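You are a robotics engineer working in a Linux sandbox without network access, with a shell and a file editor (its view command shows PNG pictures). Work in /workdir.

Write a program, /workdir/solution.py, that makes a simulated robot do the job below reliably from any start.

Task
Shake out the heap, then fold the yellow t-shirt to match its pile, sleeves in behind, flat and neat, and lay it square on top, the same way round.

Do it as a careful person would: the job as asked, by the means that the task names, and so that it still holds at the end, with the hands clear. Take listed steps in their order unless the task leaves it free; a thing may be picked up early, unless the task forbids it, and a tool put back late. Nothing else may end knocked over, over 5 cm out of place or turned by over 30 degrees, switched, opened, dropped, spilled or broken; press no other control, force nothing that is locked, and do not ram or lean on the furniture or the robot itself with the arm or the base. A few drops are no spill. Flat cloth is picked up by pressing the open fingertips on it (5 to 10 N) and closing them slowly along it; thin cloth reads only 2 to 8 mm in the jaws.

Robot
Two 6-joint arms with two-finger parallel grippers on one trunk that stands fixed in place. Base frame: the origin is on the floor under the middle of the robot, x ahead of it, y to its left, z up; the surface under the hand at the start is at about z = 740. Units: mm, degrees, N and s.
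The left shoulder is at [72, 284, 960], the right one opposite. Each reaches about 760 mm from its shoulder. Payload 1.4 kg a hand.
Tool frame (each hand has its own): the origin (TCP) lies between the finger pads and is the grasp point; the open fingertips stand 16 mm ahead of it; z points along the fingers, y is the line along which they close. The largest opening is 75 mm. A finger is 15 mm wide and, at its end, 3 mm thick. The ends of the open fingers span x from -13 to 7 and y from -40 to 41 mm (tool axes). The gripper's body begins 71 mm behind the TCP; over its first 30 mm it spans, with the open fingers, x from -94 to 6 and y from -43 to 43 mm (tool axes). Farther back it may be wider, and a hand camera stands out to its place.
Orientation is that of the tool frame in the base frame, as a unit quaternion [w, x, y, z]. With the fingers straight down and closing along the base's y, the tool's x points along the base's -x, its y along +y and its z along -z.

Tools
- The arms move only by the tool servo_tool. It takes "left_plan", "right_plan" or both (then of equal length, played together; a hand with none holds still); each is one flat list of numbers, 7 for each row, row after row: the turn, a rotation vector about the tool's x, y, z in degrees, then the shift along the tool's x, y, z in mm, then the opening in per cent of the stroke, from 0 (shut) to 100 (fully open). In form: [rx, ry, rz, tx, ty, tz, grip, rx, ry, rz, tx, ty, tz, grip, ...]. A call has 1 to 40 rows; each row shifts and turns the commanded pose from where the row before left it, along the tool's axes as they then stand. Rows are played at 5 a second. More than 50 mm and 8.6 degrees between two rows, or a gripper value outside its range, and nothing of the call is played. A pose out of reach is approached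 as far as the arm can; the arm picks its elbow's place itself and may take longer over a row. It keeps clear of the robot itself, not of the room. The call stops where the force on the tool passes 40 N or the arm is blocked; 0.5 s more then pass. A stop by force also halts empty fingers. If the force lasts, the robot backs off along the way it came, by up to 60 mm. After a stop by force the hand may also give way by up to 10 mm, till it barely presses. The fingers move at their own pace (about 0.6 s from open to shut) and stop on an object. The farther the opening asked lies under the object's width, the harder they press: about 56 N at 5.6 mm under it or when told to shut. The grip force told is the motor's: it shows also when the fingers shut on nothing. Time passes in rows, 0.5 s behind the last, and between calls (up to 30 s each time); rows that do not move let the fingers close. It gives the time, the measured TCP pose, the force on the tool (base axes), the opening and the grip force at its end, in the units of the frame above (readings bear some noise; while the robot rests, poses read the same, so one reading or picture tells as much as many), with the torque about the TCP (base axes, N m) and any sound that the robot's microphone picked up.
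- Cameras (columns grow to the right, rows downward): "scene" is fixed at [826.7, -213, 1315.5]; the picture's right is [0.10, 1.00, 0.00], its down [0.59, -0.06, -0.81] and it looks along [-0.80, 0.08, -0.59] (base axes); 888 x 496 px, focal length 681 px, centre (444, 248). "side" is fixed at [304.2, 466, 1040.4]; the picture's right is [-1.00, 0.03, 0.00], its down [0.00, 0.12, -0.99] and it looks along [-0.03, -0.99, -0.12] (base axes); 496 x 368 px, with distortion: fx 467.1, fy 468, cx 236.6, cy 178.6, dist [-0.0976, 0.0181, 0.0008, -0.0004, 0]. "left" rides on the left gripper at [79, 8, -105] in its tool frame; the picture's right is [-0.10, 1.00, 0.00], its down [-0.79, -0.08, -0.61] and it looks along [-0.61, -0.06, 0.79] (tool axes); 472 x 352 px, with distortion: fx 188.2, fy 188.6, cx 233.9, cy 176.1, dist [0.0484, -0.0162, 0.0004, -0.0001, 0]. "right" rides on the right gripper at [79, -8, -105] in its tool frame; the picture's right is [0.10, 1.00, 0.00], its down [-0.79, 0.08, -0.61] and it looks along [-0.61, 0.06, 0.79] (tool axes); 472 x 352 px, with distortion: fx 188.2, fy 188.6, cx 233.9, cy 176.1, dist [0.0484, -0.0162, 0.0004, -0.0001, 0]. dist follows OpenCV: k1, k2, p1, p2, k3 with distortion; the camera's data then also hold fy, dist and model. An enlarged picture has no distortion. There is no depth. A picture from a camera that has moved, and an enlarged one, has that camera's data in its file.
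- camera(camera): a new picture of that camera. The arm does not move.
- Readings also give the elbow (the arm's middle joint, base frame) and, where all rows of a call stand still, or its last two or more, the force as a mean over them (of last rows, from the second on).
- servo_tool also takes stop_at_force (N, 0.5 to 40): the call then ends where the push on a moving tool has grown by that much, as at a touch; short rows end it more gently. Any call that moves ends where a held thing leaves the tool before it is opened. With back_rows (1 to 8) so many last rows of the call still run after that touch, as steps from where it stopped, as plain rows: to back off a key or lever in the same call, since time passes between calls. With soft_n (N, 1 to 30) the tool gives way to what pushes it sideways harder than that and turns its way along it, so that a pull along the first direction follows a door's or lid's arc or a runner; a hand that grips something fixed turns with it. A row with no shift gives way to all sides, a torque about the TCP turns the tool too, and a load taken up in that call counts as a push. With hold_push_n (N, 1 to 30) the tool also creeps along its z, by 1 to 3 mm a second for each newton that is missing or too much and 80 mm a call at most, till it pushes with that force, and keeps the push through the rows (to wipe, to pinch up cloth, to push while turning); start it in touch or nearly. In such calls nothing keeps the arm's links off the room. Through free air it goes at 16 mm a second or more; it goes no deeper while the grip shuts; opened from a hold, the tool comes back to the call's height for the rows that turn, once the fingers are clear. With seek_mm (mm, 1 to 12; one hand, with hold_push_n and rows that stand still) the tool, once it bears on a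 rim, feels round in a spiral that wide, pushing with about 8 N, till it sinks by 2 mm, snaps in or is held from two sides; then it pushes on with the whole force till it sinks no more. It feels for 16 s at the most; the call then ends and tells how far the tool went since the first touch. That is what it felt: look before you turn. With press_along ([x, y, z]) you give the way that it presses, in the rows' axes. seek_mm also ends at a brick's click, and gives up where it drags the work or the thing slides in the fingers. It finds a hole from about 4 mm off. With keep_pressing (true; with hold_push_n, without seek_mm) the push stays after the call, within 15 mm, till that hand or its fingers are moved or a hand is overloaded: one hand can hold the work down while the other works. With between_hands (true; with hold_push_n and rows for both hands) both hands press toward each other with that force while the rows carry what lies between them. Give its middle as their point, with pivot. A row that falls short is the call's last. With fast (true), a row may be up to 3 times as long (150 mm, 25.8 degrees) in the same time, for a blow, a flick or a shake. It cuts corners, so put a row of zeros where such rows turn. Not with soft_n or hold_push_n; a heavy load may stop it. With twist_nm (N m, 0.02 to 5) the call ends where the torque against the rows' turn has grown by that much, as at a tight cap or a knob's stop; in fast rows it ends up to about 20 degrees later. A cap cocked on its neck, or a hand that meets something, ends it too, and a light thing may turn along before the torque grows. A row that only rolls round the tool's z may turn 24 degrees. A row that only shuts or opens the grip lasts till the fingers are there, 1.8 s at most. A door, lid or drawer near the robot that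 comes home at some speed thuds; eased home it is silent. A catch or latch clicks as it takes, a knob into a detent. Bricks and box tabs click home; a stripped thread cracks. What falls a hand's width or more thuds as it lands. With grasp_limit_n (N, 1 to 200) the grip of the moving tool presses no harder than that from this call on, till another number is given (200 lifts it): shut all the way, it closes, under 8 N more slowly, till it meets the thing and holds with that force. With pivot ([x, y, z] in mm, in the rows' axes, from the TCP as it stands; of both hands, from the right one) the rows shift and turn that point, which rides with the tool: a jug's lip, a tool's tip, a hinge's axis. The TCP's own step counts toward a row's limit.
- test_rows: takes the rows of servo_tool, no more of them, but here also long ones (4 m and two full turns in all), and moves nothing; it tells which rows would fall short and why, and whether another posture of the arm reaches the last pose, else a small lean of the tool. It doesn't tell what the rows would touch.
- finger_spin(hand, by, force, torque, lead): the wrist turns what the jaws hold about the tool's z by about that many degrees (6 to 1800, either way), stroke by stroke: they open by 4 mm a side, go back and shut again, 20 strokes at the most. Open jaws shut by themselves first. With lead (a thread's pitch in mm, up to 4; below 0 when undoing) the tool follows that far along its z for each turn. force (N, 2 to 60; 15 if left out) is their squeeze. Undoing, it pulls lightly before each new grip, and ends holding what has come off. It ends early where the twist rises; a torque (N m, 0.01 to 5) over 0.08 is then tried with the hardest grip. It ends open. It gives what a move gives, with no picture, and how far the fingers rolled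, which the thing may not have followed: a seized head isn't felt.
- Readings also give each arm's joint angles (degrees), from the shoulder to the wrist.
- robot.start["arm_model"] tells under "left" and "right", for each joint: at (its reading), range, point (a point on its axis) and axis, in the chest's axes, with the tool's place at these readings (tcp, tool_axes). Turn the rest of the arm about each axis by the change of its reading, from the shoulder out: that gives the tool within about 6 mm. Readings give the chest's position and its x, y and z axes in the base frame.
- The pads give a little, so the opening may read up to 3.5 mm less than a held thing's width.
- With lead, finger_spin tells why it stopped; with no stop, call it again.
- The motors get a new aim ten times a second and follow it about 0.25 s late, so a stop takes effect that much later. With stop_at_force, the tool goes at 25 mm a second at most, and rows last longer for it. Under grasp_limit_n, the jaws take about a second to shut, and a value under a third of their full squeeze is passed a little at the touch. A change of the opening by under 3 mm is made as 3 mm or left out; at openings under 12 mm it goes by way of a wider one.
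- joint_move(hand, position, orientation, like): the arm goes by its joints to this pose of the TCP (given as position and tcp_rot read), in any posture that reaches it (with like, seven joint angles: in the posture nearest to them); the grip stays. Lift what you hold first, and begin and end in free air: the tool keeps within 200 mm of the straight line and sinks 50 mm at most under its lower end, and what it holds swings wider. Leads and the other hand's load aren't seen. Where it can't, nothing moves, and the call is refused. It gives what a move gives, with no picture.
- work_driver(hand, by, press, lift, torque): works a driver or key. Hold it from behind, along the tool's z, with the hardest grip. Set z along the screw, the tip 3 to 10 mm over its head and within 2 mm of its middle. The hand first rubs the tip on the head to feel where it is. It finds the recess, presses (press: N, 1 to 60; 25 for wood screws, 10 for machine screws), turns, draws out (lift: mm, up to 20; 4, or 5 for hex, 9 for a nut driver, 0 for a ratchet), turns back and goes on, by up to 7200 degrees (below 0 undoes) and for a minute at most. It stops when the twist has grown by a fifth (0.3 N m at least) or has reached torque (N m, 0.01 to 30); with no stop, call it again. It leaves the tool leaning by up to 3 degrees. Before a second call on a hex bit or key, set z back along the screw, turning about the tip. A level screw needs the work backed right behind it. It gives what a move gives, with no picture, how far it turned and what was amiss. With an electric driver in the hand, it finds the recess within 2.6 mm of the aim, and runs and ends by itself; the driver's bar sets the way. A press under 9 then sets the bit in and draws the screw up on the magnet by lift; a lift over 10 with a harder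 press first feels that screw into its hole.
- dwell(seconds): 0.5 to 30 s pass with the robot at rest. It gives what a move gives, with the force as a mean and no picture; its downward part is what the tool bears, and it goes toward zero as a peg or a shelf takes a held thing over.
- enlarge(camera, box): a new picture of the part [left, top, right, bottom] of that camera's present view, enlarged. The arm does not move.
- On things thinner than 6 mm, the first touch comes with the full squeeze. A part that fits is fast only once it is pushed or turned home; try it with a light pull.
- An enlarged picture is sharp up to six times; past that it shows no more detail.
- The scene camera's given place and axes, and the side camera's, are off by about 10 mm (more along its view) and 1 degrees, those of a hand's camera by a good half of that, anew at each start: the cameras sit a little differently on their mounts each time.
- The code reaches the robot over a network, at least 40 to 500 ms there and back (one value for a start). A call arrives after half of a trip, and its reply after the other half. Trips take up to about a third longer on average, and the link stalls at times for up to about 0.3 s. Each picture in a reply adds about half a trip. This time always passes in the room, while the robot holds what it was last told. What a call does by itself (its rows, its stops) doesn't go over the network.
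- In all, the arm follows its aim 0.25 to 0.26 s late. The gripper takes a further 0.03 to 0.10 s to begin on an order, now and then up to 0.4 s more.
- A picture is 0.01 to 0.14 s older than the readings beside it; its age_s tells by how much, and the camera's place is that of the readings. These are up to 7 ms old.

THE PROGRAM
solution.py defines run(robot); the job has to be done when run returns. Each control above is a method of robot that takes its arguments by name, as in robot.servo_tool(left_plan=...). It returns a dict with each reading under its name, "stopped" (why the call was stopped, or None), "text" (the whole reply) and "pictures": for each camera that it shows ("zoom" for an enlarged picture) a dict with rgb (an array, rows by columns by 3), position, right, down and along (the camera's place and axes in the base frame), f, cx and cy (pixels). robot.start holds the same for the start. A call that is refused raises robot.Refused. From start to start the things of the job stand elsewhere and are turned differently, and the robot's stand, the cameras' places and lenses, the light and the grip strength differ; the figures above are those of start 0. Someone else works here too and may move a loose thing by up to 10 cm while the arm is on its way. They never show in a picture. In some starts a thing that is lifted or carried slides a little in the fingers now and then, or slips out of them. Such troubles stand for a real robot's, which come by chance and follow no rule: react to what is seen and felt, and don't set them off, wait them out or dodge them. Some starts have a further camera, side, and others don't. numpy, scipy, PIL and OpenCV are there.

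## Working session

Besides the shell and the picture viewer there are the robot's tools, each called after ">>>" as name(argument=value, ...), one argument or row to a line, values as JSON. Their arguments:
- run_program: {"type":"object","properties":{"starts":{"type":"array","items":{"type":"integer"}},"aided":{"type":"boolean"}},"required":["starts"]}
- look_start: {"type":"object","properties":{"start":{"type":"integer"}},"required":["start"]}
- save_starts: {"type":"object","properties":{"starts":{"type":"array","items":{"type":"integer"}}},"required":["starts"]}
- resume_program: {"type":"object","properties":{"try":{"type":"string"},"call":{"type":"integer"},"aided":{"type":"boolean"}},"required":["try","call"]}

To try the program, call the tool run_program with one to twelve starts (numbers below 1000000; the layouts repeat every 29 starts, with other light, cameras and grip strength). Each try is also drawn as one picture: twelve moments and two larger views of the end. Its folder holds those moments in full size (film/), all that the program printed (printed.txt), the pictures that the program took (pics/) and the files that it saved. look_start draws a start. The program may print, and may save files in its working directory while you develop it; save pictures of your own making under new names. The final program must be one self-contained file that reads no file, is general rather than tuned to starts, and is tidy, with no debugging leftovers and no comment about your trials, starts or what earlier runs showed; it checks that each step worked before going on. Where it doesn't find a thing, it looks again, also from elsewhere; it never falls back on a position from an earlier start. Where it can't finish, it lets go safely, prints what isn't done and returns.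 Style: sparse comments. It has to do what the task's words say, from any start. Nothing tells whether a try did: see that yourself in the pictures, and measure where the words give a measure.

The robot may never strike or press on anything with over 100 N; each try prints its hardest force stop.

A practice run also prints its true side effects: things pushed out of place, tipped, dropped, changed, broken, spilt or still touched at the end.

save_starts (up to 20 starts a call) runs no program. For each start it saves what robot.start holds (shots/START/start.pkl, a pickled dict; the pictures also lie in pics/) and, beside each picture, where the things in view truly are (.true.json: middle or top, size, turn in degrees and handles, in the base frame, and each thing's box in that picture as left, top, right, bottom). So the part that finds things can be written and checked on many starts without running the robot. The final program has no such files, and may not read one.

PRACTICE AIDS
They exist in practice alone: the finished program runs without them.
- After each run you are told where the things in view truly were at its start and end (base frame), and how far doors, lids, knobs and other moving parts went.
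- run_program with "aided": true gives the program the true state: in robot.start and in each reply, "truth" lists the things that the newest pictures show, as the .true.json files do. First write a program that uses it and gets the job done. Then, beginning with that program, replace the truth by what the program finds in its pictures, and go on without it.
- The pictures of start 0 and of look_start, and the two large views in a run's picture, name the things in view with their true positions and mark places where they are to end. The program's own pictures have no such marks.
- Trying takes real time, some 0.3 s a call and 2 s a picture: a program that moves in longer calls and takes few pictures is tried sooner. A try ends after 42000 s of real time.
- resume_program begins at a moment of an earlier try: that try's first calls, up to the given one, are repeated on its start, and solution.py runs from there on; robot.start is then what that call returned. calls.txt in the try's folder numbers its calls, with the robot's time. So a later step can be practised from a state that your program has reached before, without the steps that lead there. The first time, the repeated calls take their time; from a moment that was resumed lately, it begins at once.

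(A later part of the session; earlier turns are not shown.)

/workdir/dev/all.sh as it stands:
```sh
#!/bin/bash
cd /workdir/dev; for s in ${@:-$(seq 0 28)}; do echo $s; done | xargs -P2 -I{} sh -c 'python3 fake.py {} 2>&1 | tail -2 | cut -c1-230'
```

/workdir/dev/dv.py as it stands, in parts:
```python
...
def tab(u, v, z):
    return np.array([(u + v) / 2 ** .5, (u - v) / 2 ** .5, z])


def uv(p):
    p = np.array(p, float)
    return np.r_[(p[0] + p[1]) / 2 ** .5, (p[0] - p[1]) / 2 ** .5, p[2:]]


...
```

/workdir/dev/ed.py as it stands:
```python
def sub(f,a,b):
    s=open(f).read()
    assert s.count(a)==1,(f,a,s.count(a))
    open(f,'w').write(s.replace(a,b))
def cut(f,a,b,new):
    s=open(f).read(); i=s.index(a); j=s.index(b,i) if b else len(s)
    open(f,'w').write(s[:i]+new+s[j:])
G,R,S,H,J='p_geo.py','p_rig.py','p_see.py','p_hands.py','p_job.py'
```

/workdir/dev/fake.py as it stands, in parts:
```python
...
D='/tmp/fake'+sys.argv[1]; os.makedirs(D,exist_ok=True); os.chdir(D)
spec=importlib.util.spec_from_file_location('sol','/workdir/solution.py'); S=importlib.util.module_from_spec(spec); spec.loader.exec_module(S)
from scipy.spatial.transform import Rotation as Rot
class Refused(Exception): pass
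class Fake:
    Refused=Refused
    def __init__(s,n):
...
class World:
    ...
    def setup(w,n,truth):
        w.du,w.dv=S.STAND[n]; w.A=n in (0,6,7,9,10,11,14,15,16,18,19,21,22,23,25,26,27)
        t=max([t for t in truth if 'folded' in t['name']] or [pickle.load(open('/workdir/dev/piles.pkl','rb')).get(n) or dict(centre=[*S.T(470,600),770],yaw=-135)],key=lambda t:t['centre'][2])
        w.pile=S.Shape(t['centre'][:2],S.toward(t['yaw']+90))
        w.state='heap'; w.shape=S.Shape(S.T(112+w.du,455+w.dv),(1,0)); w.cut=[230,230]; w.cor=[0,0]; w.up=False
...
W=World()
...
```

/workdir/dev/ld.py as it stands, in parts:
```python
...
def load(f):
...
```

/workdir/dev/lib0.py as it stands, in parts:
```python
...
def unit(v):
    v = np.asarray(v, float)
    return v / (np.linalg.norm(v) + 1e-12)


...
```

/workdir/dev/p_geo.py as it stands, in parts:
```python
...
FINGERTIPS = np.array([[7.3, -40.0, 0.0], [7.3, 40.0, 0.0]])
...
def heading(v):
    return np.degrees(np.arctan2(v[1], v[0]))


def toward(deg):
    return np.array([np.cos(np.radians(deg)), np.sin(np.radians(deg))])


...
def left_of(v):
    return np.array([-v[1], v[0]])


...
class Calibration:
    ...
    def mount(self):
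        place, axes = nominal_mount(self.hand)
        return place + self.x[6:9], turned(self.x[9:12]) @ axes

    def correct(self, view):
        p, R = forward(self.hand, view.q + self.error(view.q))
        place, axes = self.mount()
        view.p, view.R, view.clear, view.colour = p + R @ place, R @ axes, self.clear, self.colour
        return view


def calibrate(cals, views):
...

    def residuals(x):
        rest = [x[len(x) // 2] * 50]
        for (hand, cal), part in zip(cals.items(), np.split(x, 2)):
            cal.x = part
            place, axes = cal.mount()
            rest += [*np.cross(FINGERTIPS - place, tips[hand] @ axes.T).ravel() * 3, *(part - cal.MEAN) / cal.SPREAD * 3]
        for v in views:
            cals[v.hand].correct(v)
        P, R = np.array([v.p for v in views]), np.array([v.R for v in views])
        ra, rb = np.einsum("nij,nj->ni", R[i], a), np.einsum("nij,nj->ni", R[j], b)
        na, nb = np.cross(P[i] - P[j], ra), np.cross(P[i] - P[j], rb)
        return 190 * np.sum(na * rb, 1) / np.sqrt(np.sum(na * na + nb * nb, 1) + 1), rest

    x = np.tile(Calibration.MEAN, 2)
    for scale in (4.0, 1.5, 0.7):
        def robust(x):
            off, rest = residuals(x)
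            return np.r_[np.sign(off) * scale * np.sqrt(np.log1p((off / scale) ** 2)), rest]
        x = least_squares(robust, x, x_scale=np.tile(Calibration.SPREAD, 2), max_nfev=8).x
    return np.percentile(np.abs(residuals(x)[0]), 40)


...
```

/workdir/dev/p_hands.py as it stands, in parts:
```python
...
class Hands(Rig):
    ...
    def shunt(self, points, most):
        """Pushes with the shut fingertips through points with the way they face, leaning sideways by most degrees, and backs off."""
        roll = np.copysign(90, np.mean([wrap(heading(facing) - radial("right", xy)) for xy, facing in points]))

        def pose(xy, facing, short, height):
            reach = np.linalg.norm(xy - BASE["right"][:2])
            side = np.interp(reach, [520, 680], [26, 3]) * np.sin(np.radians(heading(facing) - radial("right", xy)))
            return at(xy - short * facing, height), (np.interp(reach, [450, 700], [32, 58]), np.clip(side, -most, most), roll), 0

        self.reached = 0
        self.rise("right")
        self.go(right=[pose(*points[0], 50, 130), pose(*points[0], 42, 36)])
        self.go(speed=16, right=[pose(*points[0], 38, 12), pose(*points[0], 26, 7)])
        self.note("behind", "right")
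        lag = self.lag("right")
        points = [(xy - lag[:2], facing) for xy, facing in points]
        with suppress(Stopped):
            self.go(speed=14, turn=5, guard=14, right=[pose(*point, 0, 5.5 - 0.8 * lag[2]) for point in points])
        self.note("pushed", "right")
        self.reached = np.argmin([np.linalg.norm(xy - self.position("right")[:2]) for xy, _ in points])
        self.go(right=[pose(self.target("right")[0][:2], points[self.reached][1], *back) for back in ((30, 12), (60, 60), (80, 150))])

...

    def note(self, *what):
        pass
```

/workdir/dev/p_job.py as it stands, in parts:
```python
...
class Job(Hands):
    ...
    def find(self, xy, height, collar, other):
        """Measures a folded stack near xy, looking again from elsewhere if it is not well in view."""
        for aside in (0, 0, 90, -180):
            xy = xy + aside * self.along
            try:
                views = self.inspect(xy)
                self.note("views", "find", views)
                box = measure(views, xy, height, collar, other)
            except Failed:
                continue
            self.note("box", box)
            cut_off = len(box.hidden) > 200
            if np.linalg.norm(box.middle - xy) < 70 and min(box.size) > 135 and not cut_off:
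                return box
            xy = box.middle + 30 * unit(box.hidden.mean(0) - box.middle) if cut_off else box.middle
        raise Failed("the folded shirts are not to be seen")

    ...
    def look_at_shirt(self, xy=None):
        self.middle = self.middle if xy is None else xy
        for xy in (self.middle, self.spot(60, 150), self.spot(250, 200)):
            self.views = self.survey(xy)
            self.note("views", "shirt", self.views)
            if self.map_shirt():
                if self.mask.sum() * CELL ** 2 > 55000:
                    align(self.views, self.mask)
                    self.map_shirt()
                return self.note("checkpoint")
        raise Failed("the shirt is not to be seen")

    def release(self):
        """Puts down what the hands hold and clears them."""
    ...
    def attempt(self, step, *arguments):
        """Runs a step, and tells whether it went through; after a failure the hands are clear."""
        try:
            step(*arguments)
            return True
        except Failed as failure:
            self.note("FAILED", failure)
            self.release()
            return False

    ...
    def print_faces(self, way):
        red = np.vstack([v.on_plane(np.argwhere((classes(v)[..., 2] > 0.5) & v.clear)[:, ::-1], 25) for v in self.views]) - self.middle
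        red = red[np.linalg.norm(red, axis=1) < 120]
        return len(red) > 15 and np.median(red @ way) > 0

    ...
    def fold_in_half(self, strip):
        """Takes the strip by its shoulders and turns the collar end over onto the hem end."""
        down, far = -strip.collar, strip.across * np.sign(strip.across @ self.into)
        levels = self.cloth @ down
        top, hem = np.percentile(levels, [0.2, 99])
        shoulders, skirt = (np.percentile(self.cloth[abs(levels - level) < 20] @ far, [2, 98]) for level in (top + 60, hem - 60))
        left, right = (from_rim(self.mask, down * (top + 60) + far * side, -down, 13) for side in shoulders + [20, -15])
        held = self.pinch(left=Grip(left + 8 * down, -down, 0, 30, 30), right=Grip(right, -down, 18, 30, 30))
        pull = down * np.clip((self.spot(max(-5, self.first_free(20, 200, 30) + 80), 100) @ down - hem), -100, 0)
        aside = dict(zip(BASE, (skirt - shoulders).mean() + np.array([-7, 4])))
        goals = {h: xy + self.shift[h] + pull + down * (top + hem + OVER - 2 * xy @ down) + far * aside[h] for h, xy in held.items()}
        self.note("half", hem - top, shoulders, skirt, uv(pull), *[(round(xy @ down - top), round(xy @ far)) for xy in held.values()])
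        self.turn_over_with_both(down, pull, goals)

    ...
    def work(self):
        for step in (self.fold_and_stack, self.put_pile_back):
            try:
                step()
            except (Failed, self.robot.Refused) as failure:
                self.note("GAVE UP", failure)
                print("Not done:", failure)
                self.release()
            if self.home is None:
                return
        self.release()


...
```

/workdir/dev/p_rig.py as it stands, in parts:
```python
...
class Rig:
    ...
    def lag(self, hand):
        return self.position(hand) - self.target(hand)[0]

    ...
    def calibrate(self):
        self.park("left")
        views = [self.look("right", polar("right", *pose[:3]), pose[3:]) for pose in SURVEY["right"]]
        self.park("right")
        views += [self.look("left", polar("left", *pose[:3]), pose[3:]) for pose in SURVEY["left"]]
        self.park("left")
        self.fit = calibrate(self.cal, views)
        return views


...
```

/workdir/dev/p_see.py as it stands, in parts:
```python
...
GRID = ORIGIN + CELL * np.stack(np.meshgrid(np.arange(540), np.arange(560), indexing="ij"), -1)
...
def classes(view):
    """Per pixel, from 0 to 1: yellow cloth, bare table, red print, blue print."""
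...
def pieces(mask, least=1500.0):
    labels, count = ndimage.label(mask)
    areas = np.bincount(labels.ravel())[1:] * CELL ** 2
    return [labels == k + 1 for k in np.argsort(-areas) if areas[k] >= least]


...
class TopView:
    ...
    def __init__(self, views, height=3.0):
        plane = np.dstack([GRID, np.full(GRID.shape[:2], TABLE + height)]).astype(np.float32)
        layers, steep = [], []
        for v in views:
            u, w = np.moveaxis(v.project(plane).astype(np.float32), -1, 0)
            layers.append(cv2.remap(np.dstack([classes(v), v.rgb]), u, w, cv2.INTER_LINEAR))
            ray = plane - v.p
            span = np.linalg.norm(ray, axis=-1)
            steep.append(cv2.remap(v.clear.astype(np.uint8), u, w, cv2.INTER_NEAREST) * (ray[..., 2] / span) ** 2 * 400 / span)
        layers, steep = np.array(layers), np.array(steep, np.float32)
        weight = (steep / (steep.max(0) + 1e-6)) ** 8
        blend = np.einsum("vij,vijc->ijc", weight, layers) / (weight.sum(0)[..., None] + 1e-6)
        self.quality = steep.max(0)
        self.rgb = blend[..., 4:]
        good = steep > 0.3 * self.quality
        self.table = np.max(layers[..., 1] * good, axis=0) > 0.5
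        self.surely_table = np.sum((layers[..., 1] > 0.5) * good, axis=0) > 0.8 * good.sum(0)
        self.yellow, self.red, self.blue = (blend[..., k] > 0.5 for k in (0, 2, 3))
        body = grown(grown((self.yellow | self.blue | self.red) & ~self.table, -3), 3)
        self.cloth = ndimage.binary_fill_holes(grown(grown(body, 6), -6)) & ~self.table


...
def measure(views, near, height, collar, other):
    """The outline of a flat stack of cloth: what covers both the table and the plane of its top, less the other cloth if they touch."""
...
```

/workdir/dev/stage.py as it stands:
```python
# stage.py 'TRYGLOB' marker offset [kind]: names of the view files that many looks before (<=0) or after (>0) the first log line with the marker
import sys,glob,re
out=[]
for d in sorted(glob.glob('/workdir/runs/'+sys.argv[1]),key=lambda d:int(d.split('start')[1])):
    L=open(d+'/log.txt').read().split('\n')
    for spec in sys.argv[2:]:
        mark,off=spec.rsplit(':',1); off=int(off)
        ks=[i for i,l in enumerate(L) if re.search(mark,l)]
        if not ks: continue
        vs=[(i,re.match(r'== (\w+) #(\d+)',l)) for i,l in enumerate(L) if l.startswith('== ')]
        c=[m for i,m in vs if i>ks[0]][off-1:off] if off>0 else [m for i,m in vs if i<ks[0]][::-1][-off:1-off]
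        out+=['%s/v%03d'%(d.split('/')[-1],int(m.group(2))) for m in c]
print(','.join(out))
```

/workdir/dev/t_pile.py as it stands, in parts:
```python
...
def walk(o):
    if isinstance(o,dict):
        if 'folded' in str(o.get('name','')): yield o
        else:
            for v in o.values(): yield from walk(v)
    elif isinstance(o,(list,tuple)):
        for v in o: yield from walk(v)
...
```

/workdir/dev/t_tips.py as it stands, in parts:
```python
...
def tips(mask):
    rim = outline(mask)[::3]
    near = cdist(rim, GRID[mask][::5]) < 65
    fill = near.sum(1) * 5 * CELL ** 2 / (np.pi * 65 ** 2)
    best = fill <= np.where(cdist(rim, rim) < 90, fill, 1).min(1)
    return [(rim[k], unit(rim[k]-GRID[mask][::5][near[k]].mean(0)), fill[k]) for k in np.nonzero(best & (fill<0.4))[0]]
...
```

View /workdir/v/a.jpg

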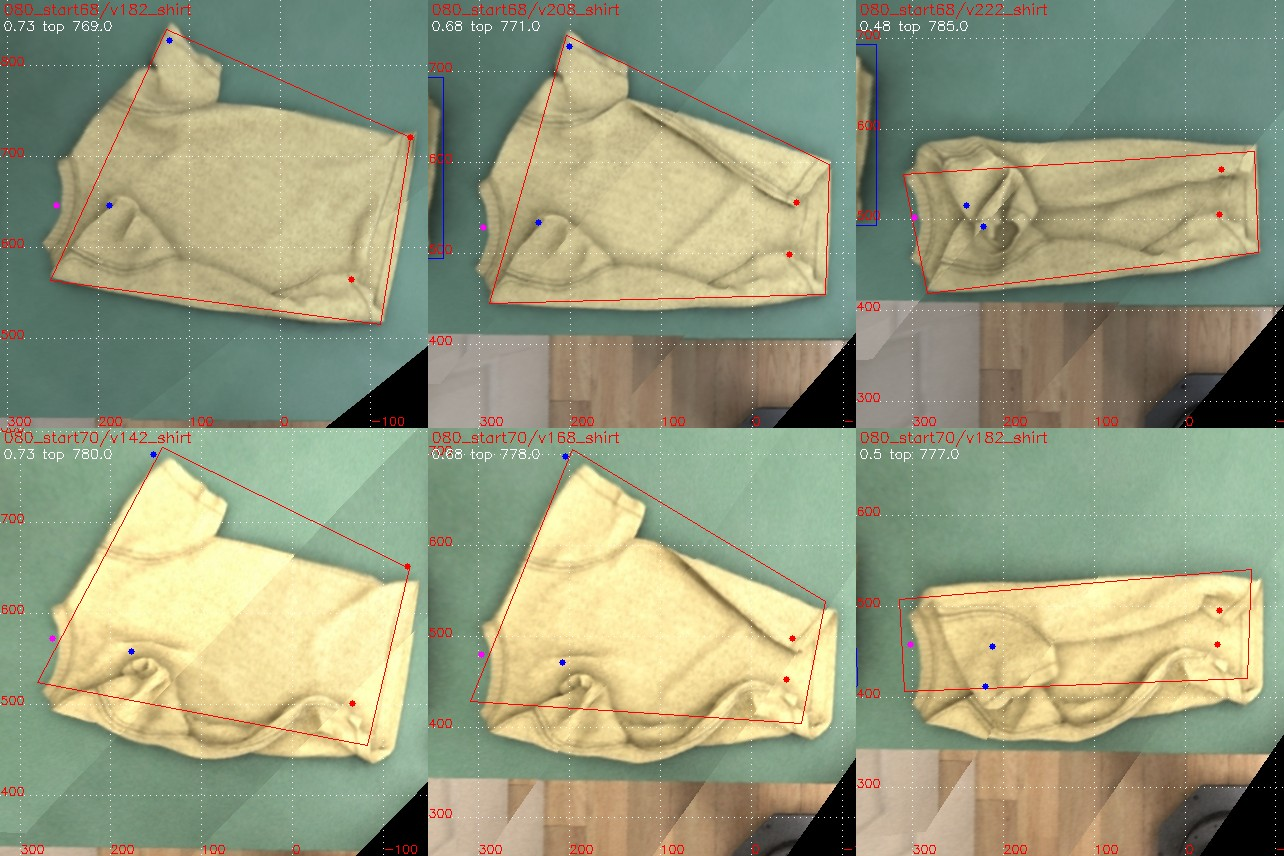

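```bash
cd /workdir/dev; cat > neck.py <<'E'
from ld import *
import re
rows=[]
for g in sys.argv[1:]:
  for r in sorted(glob.glob('/workdir/runs/'+g)):
    L=open(r+'/log.txt').read().split('\n')
    ks=[i for i,l in enumerate(L) if l.startswith('halved')]; hs=[i for i,l in enumerate(L) if 'held at [' in l]
    if not ks or not hs: continue
    n=[int(re.search(r'#(\d+)',l).group(1)) for l in L[ks[-1]:] if l.startswith('== find')][0]
    d=load(r+'/v%03d_find.pkl'%n); t=d['truth']['yellow t-shirt']
    c=np.array(t['centre'][:2]); k=unit(np.array(t['neck'][:2])-c)
    b=measure(d['views'],c,22,k,np.zeros(GRID.shape[:2],bool))
    M=np.array([b.across,b.collar]); C=np.array(t['corners'])[:,:2]@M.T; mid=(C.min(0)+C.max(0))/2
    C=C-mid; C=C[np.argsort(np.arctan2(C[:,1],C[:,0]))]
    nk=M@t['neck'][:2]-mid
    fs=sorted(glob.glob(r+'/v*.pkl'),key=lambda f:int(f.split('/v')[-1].split('_')[0]))
    e=pickle.load(open(fs[-1],'rb')); t2,p=e['truth']['yellow t-shirt'],e['pile']
    k=toward(p['yaw']+90); M2=np.array([left_of(k),k]); loc=lambda q:(np.array(q)[...,:2]-p['centre'][:2])@M2.T
    C2=loc(t2['corners']); C2=C2[np.argsort(np.arctan2(C2[:,1],C2[:,0]))]
    red=M@(b.red.mean(0)-b.middle) if len(b.red) else [0,0]
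    rows.append([*b.size,nk[0],(M@c-mid)[0],red[0],heading(C[1]-C[0]),loc(t2['neck'])[0],loc(t2['centre'])[0],(C2[0,0]+C2[1,0])/2,(C2[2,0]+C2[3,0])/2,heading(C2[1]-C2[0])])
    print(r[14:].ljust(12),np.array(rows[-1]))
np.set_printoptions(precision=1)
print('w l neck mid red foldangle | stacked: neck mid foldmid collarmid foldangle'); print(np.mean(rows,0)); print(np.std(rows,0)); np.save('neck.npy',rows)
np.set_printoptions(precision=2); print(np.corrcoef(np.array(rows).T)[[2,6]])
E
python3 neck.py '076_*' '077_*' '080_*'
```

```text
076_start30  [203.3 176.8   1.   -5.9  -8.6  -2.8  -2.7   2.8  -6.1  -9.7  -1.3]
076_start33  [178.  189.3  -9.9   0.4   6.2   1.1   1.2   4.9  -2.9  24.2  -1.4]
076_start34  [176.8 196.6   6.    0.4  12.2   0.    1.5  -1.6  -4.2   0.3  -1.9]
076_start36  [181.7 189.3  -8.8   0.5  12.3   2.9   1.7   9.    5.8  35.4  -1. ]
076_start40  [201.4 190.    2.6  -7.1  12.5  15.5  -1.  -20.4 -21.2  -5.3   5.3]
076_start41  [193.6 188.6 -14.2   1.1   2.    1.5 -16.3   0.3   1.9  -8.6   2.8]
076_start43  [184.8 190.8 -26.3  -4.   -4.2   0.6 -29.8  -5.   -3.5   1.6  -1.7]
076_start46  [193.1 184.2  -7.5   1.2  -0.6  -0.6  -7.6  -6.9  -2.9 -26.6   5.2]
076_start47  [192.  192.9  -8.4  -0.    2.6  -2.7 -18.5  -1.8   1.6 -16.9   1.2]
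076_start55  [202.3 193.   19.8   4.1  10.3   4.2  18.2  -1.4  -3.6 -13.3  -1.5]
076_start57  [183.8 196.2 -23.6   1.7   3.7   3.3 -25.4   4.2  -0.1 -17.1   3.2]
077_start51  [180.5 186.3 -21.6   0.4   6.9   5.2 -25.8  -5.8   4.6 -15.6   9.3]
077_start52  [189.3 187.8 -10.3  -0.7   4.9  -0.  -15.7   0.7   0.9  -8.    3. ]
077_start53  [190.2 187.6 -10.9   3.9  -3.8  -2.8  10.3  16.8  10.1  21.6  -4.2]
077_start56  [187.8 187.3 -14.8   6.6   4.1  -0.  -23.6  -1.6  -7.7  -9.6   0.2]
077_start58  [201.3 186.5  -1.7   5.6   5.1  -1.  -22.6 -10.9  -9.7 -11.8   3.6]
077_start59  [183.6 180.6 -17.9  -1.1   4.2   0.5  -4.9   0.1  -2.7   1.3  -2.5]
077_start74  [186.7 189.5 -10.6   2.8   7.6   0.9 -30.6  -9.3  -7.5 -21.3   7.5]
077_start75  [195.2 185.4 -21.2   0.7  -1.8  -0.   -8.    4.2  -2.9   8.3  -5.1]
077_start77  [192.3 193.7   3.2  -1.1   8.7   1.1  32.7  24.4  18.8  33.1  -4.6]
077_start78  [188.7 184.1  -4.8   1.3  -4.2   3.5  -1.1   0.8  -0.5  -8.9  -1.7]
077_start79  [172.8 188.3  -2.8   1.    4.   -0.5  -0.5   5.1  -1.1   6.2  -3.6]
080_start60  [162.2 190.2 -23.2   1.5  -2.2   2.4 -41.3  -1.9   6.6 -19.5  12.8]
080_start61  [182.2 185.6   6.6   1.5  17.1  -2.9  14.5  12.2   8.9  20.4  -2.7]
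080_start62  [196.2 182.5   4.1   7.6  10.7  -3.1  -5.   -1.6  -5.9  -2.5  -0.8]
080_start63  [191.  187.6  14.1   7.2   7.9  -1.1  12.    8.6   0.8  10.7  -3.7]
080_start64  [191.4 200.2  10.    7.7  13.2  -1.3  13.1   8.1  -4.8  20.3  -3. ]
080_start66  [180.9 184.8  -7.9   4.1  -5.7  -2.2  -8.3   3.9  -4.1   7.7  -4.6]
080_start68  [191.7 188.1  -0.1   6.7   0.2  -0.4 -22.5   1.4   4.4  -0.7   4.8]
080_start70  [194.6 195.    3.4   5.7  14.4   0.9 -10.6  -4.2  -7.1  -0.7   2.3]
080_start72  [181.4 180.8 -10.5   2.9   8.3   0.6  -7.5  -2.5  -6.8  -1.2  -2.8]
080_start80  [187.7 188.   -2.4   7.3  12.6  -2.  -28.8  -9.3  -5.5  -6.5   4.6]
080_start83  [184.2 192.  -23.4  -2.4 -11.    0.5  -7.3  11.2   9.9  22.4  -1.5]
080_start85  [192.  189.4   4.8   0.1   8.7   1.5  -0.7   0.2  -4.4  18.1  -0.6]
w l neck mid red foldangle | stacked: neck mid foldmid collarmid foldangle
[188.1 188.5  -6.1   1.8   4.7   0.7  -7.7   1.   -1.2   0.8   0.5]
[ 8.6  4.8 11.4  3.7  6.9  3.3 15.9  8.2  7.1 15.8  4.2]
[[ 0.45  0.14  1.    0.32  0.56 -0.06  0.64  0.06 -0.18  0.18 -0.28]
 [ 0.27  0.09  0.64 -0.05  0.28 -0.03  1.    0.61  0.25  0.65 -0.71]]
```

```bash
cd /workdir/dev; python3 tp.py $(python3 stage.py '080_start*' 'held at \[:0') 4 28 125 0.65
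```

```text
(no output)
```

View /workdir/v/a.jpg

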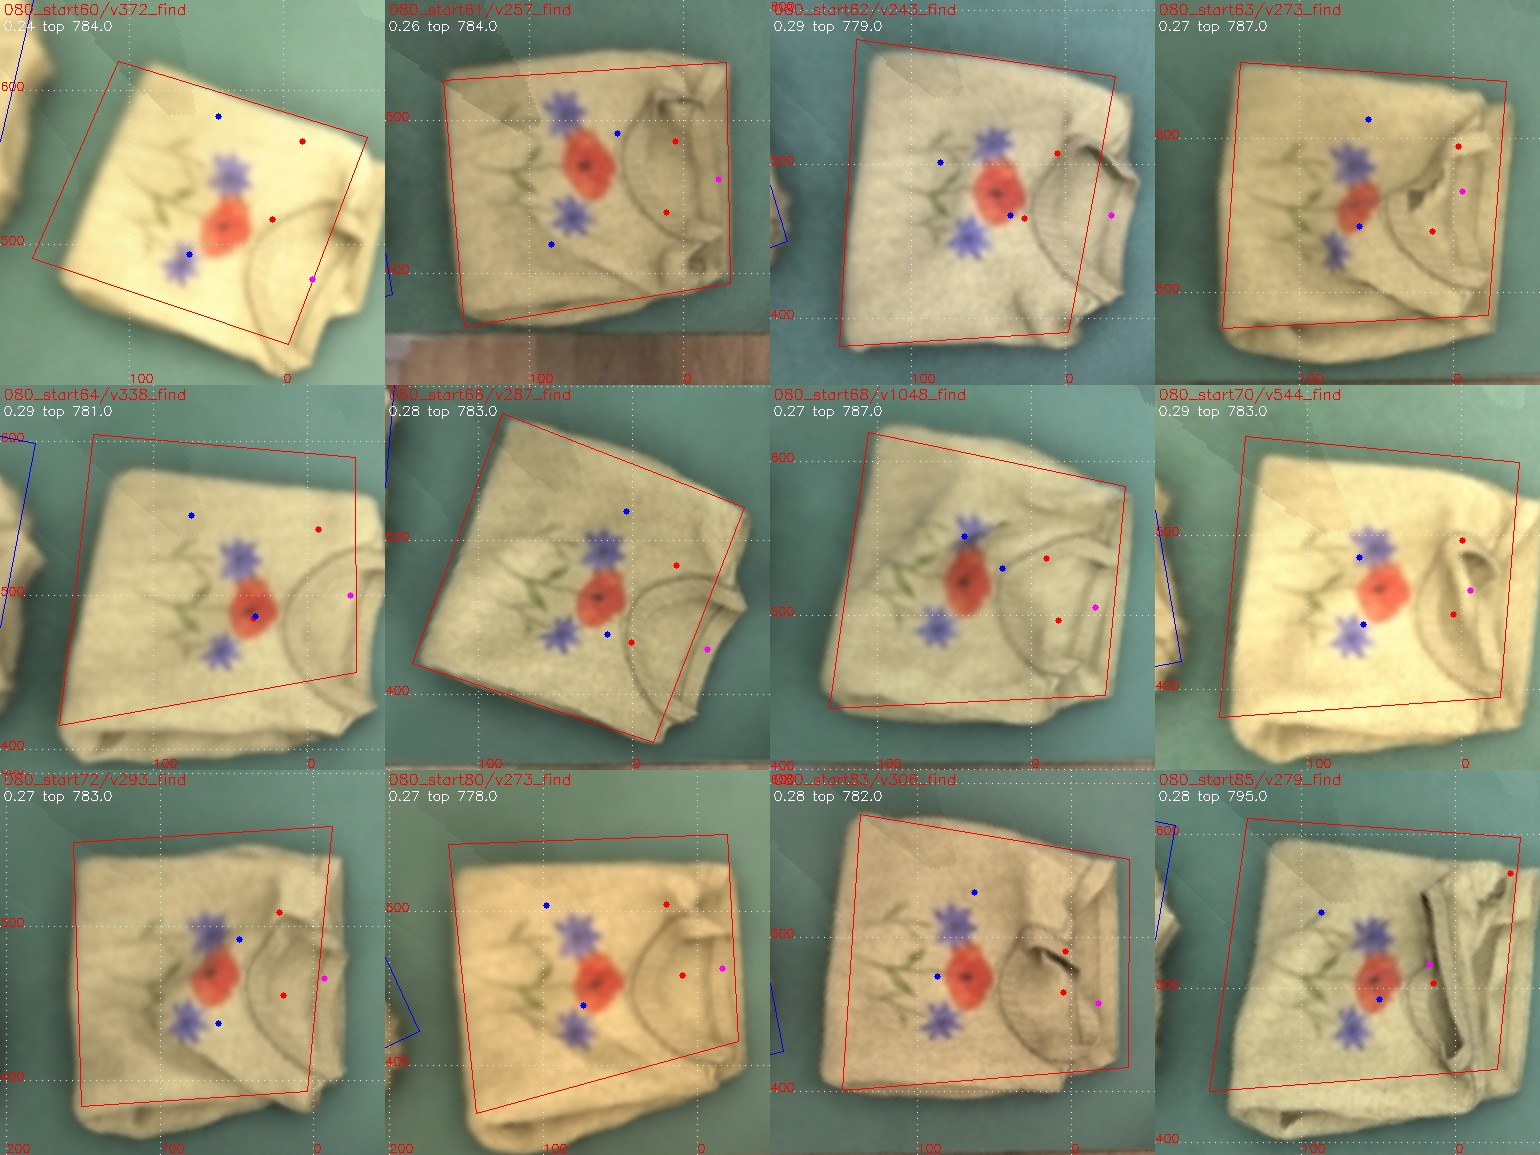

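```bash
cd /workdir/dev; mkdir -p old/c19a; cp p_*.py dv.py old/c19a; python3 - <<'E'
from ed import *
sub(J,"np.array([-7, 4])","np.array([-2, 8])")
sub(H,"pose(*points[0], 38, 12), pose(*points[0], 26, 7)","pose(*points[0], 38, 14), pose(*points[0], 26, 9)")
sub(H,"5.5 - 0.8 * lag[2]","8 - 0.8 * lag[2]")
sub(J,"""            if self.home is None:
                return
        self.release()
""","""            if self.home is None:
                return
""")
sub(J,"""                return self.note("checkpoint")
""","""                self.note("checkpoint")
                return
""")
sub(R,"self.fit = calibrate(self.cal, views)","calibrate(self.cal, views)")
sub(G,"    return np.percentile(np.abs(residuals(x)[0]), 40)\n","    residuals(x)\n")
E
cat > final.py <<'E'
# builds the final solution.py
import re,ast,sys
s=''.join(open('/workdir/dev/'+f).read() for f in ('p_geo.py','p_rig.py','p_see.py','p_hands.py','p_job.py'))
def sub(a,b):
    global s
    assert s.count(a)==1,(s.count(a),a)
    s=s.replace(a,b)
s=re.sub(r'(?m)^ *self\.note\(.*\)\n','',s)
sub('\n    def note(self, *what):\n        pass\n','')
sub('except Failed as failure:','except Failed:')
sub('        self.rgb = blend[..., 4:]\n','')
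sub('np.dstack([classes(v), v.rgb])','classes(v)')
s='"""Shakes out a heaped t-shirt, folds it to match its pile, and lays it on top."""\n'+s
assert 'note(' not in s and 'uv(' not in s
T=ast.parse(s)
names=[n.name for n in ast.walk(T) if isinstance(n,(ast.FunctionDef,ast.ClassDef))]+[t.id for n in T.body if isinstance(n,ast.Assign) for x in n.targets for t in ast.walk(x) if isinstance(t,ast.Name)]+[(a.asname or a.name) for n in T.body if isinstance(n,(ast.Import,ast.ImportFrom)) for a in n.names]
print('unused:',[n for n in names if len(re.findall(r'\b%s\b'%n,s))<2])
st={n.attr for n in ast.walk(T) if isinstance(n,ast.Attribute) and isinstance(n.ctx,ast.Store)}; ld={n.attr for n in ast.walk(T) if isinstance(n,ast.Attribute) and isinstance(n.ctx,ast.Load)}
print('attrs never read:',st-ld)
for f in ast.walk(T):
    if isinstance(f,ast.FunctionDef):
        a={n.id for n in ast.walk(f) if isinstance(n,ast.Name) and isinstance(n.ctx,ast.Store)}|{x.arg for x in f.args.args}; b={n.id for n in ast.walk(f) if isinstance(n,ast.Name) and isinstance(n.ctx,ast.Load)}
        if a-b-{'_','self'}: print('unused in',f.name,a-b-{'_','self'})
print(len(s.split('\n')),'lines, longest',max(map(len,s.split('\n'))))
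open(sys.argv[1] if len(sys.argv)>1 else '/workdir/solution.py','w').write(s)
E
python3 final.py /tmp/final.py; python3 -m pyflakes /tmp/final.py 2>&1 | head; awk 'length>140' /tmp/final.py | wc -l
```

```text
unused: []
attrs never read: set()
unused in pieces {'count'}
1587 lines, longest 165
python3.13: No module named pyflakes
12
```

```bash
cd /workdir/dev; python3 - <<'E'
from ed import *
sub(S,"    labels, count = ndimage.label(mask)\n    areas","    labels, _ = ndimage.label(mask)\n    areas")
sub(G,"""    def residuals(x):
        rest = [x[len(x) // 2] * 50]
        for (hand, cal), part in zip(cals.items(), np.split(x, 2)):
            cal.x = part
            place, axes = cal.mount()
            rest += [*np.cross(FINGERTIPS - place, tips[hand] @ axes.T).ravel() * 3, *(part - cal.MEAN) / cal.SPREAD * 3]
        for v in views:
            cals[v.hand].correct(v)
""","""    def adopt(x):
        for cal, part in zip(cals.values(), np.split(x, 2)):
            cal.x = part
        for v in views:
            cals[v.hand].correct(v)

    def residuals(x):
        adopt(x)
        rest = [x[len(x) // 2] * 50]
        for hand, cal in cals.items():
            place, axes = cal.mount()
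            rest += [*np.cross(FINGERTIPS - place, tips[hand] @ axes.T).ravel() * 3, *(cal.x - cal.MEAN) / cal.SPREAD * 3]
""")
sub(G,"max_nfev=8).x\n    residuals(x)\n","max_nfev=8).x\n    adopt(x)\n")
sub(J,"except (Failed, self.robot.Refused) as failure:","except Exception as failure:")
s=open('fake.py').read()
if 'FINAL' not in s:
    s=s.replace("from scipy.spatial.transform import Rotation as Rot","""from scipy.spatial.transform import Rotation as Rot
FINAL=not hasattr(S,'STAND')
if FINAL:
    dv=open('/workdir/dev/dv.py').read(); exec(dv[dv.index('def tab('):dv.index('class Proxy')]+'T=lambda u,v: tab(u,v,0)[:2]',S.__dict__); open('log.txt','w').write('END')""")
    s+="if FINAL: print('start',sys.argv[1],W.state,round(f.t))\n"
    open('fake.py','w').write(s)
E
python3 final.py; ./all.sh 0 2 5 8 13 19 21 22 | grep -v END
```

```text
unused: []
attrs never read: set()
1591 lines, longest 165
start 2 gone 309
start 0 gone 353
start 5 gone 323
start 8 gone 309
start 13 gone 314
start 19 gone 362
start 21 gone 356
start 22 gone 352
```

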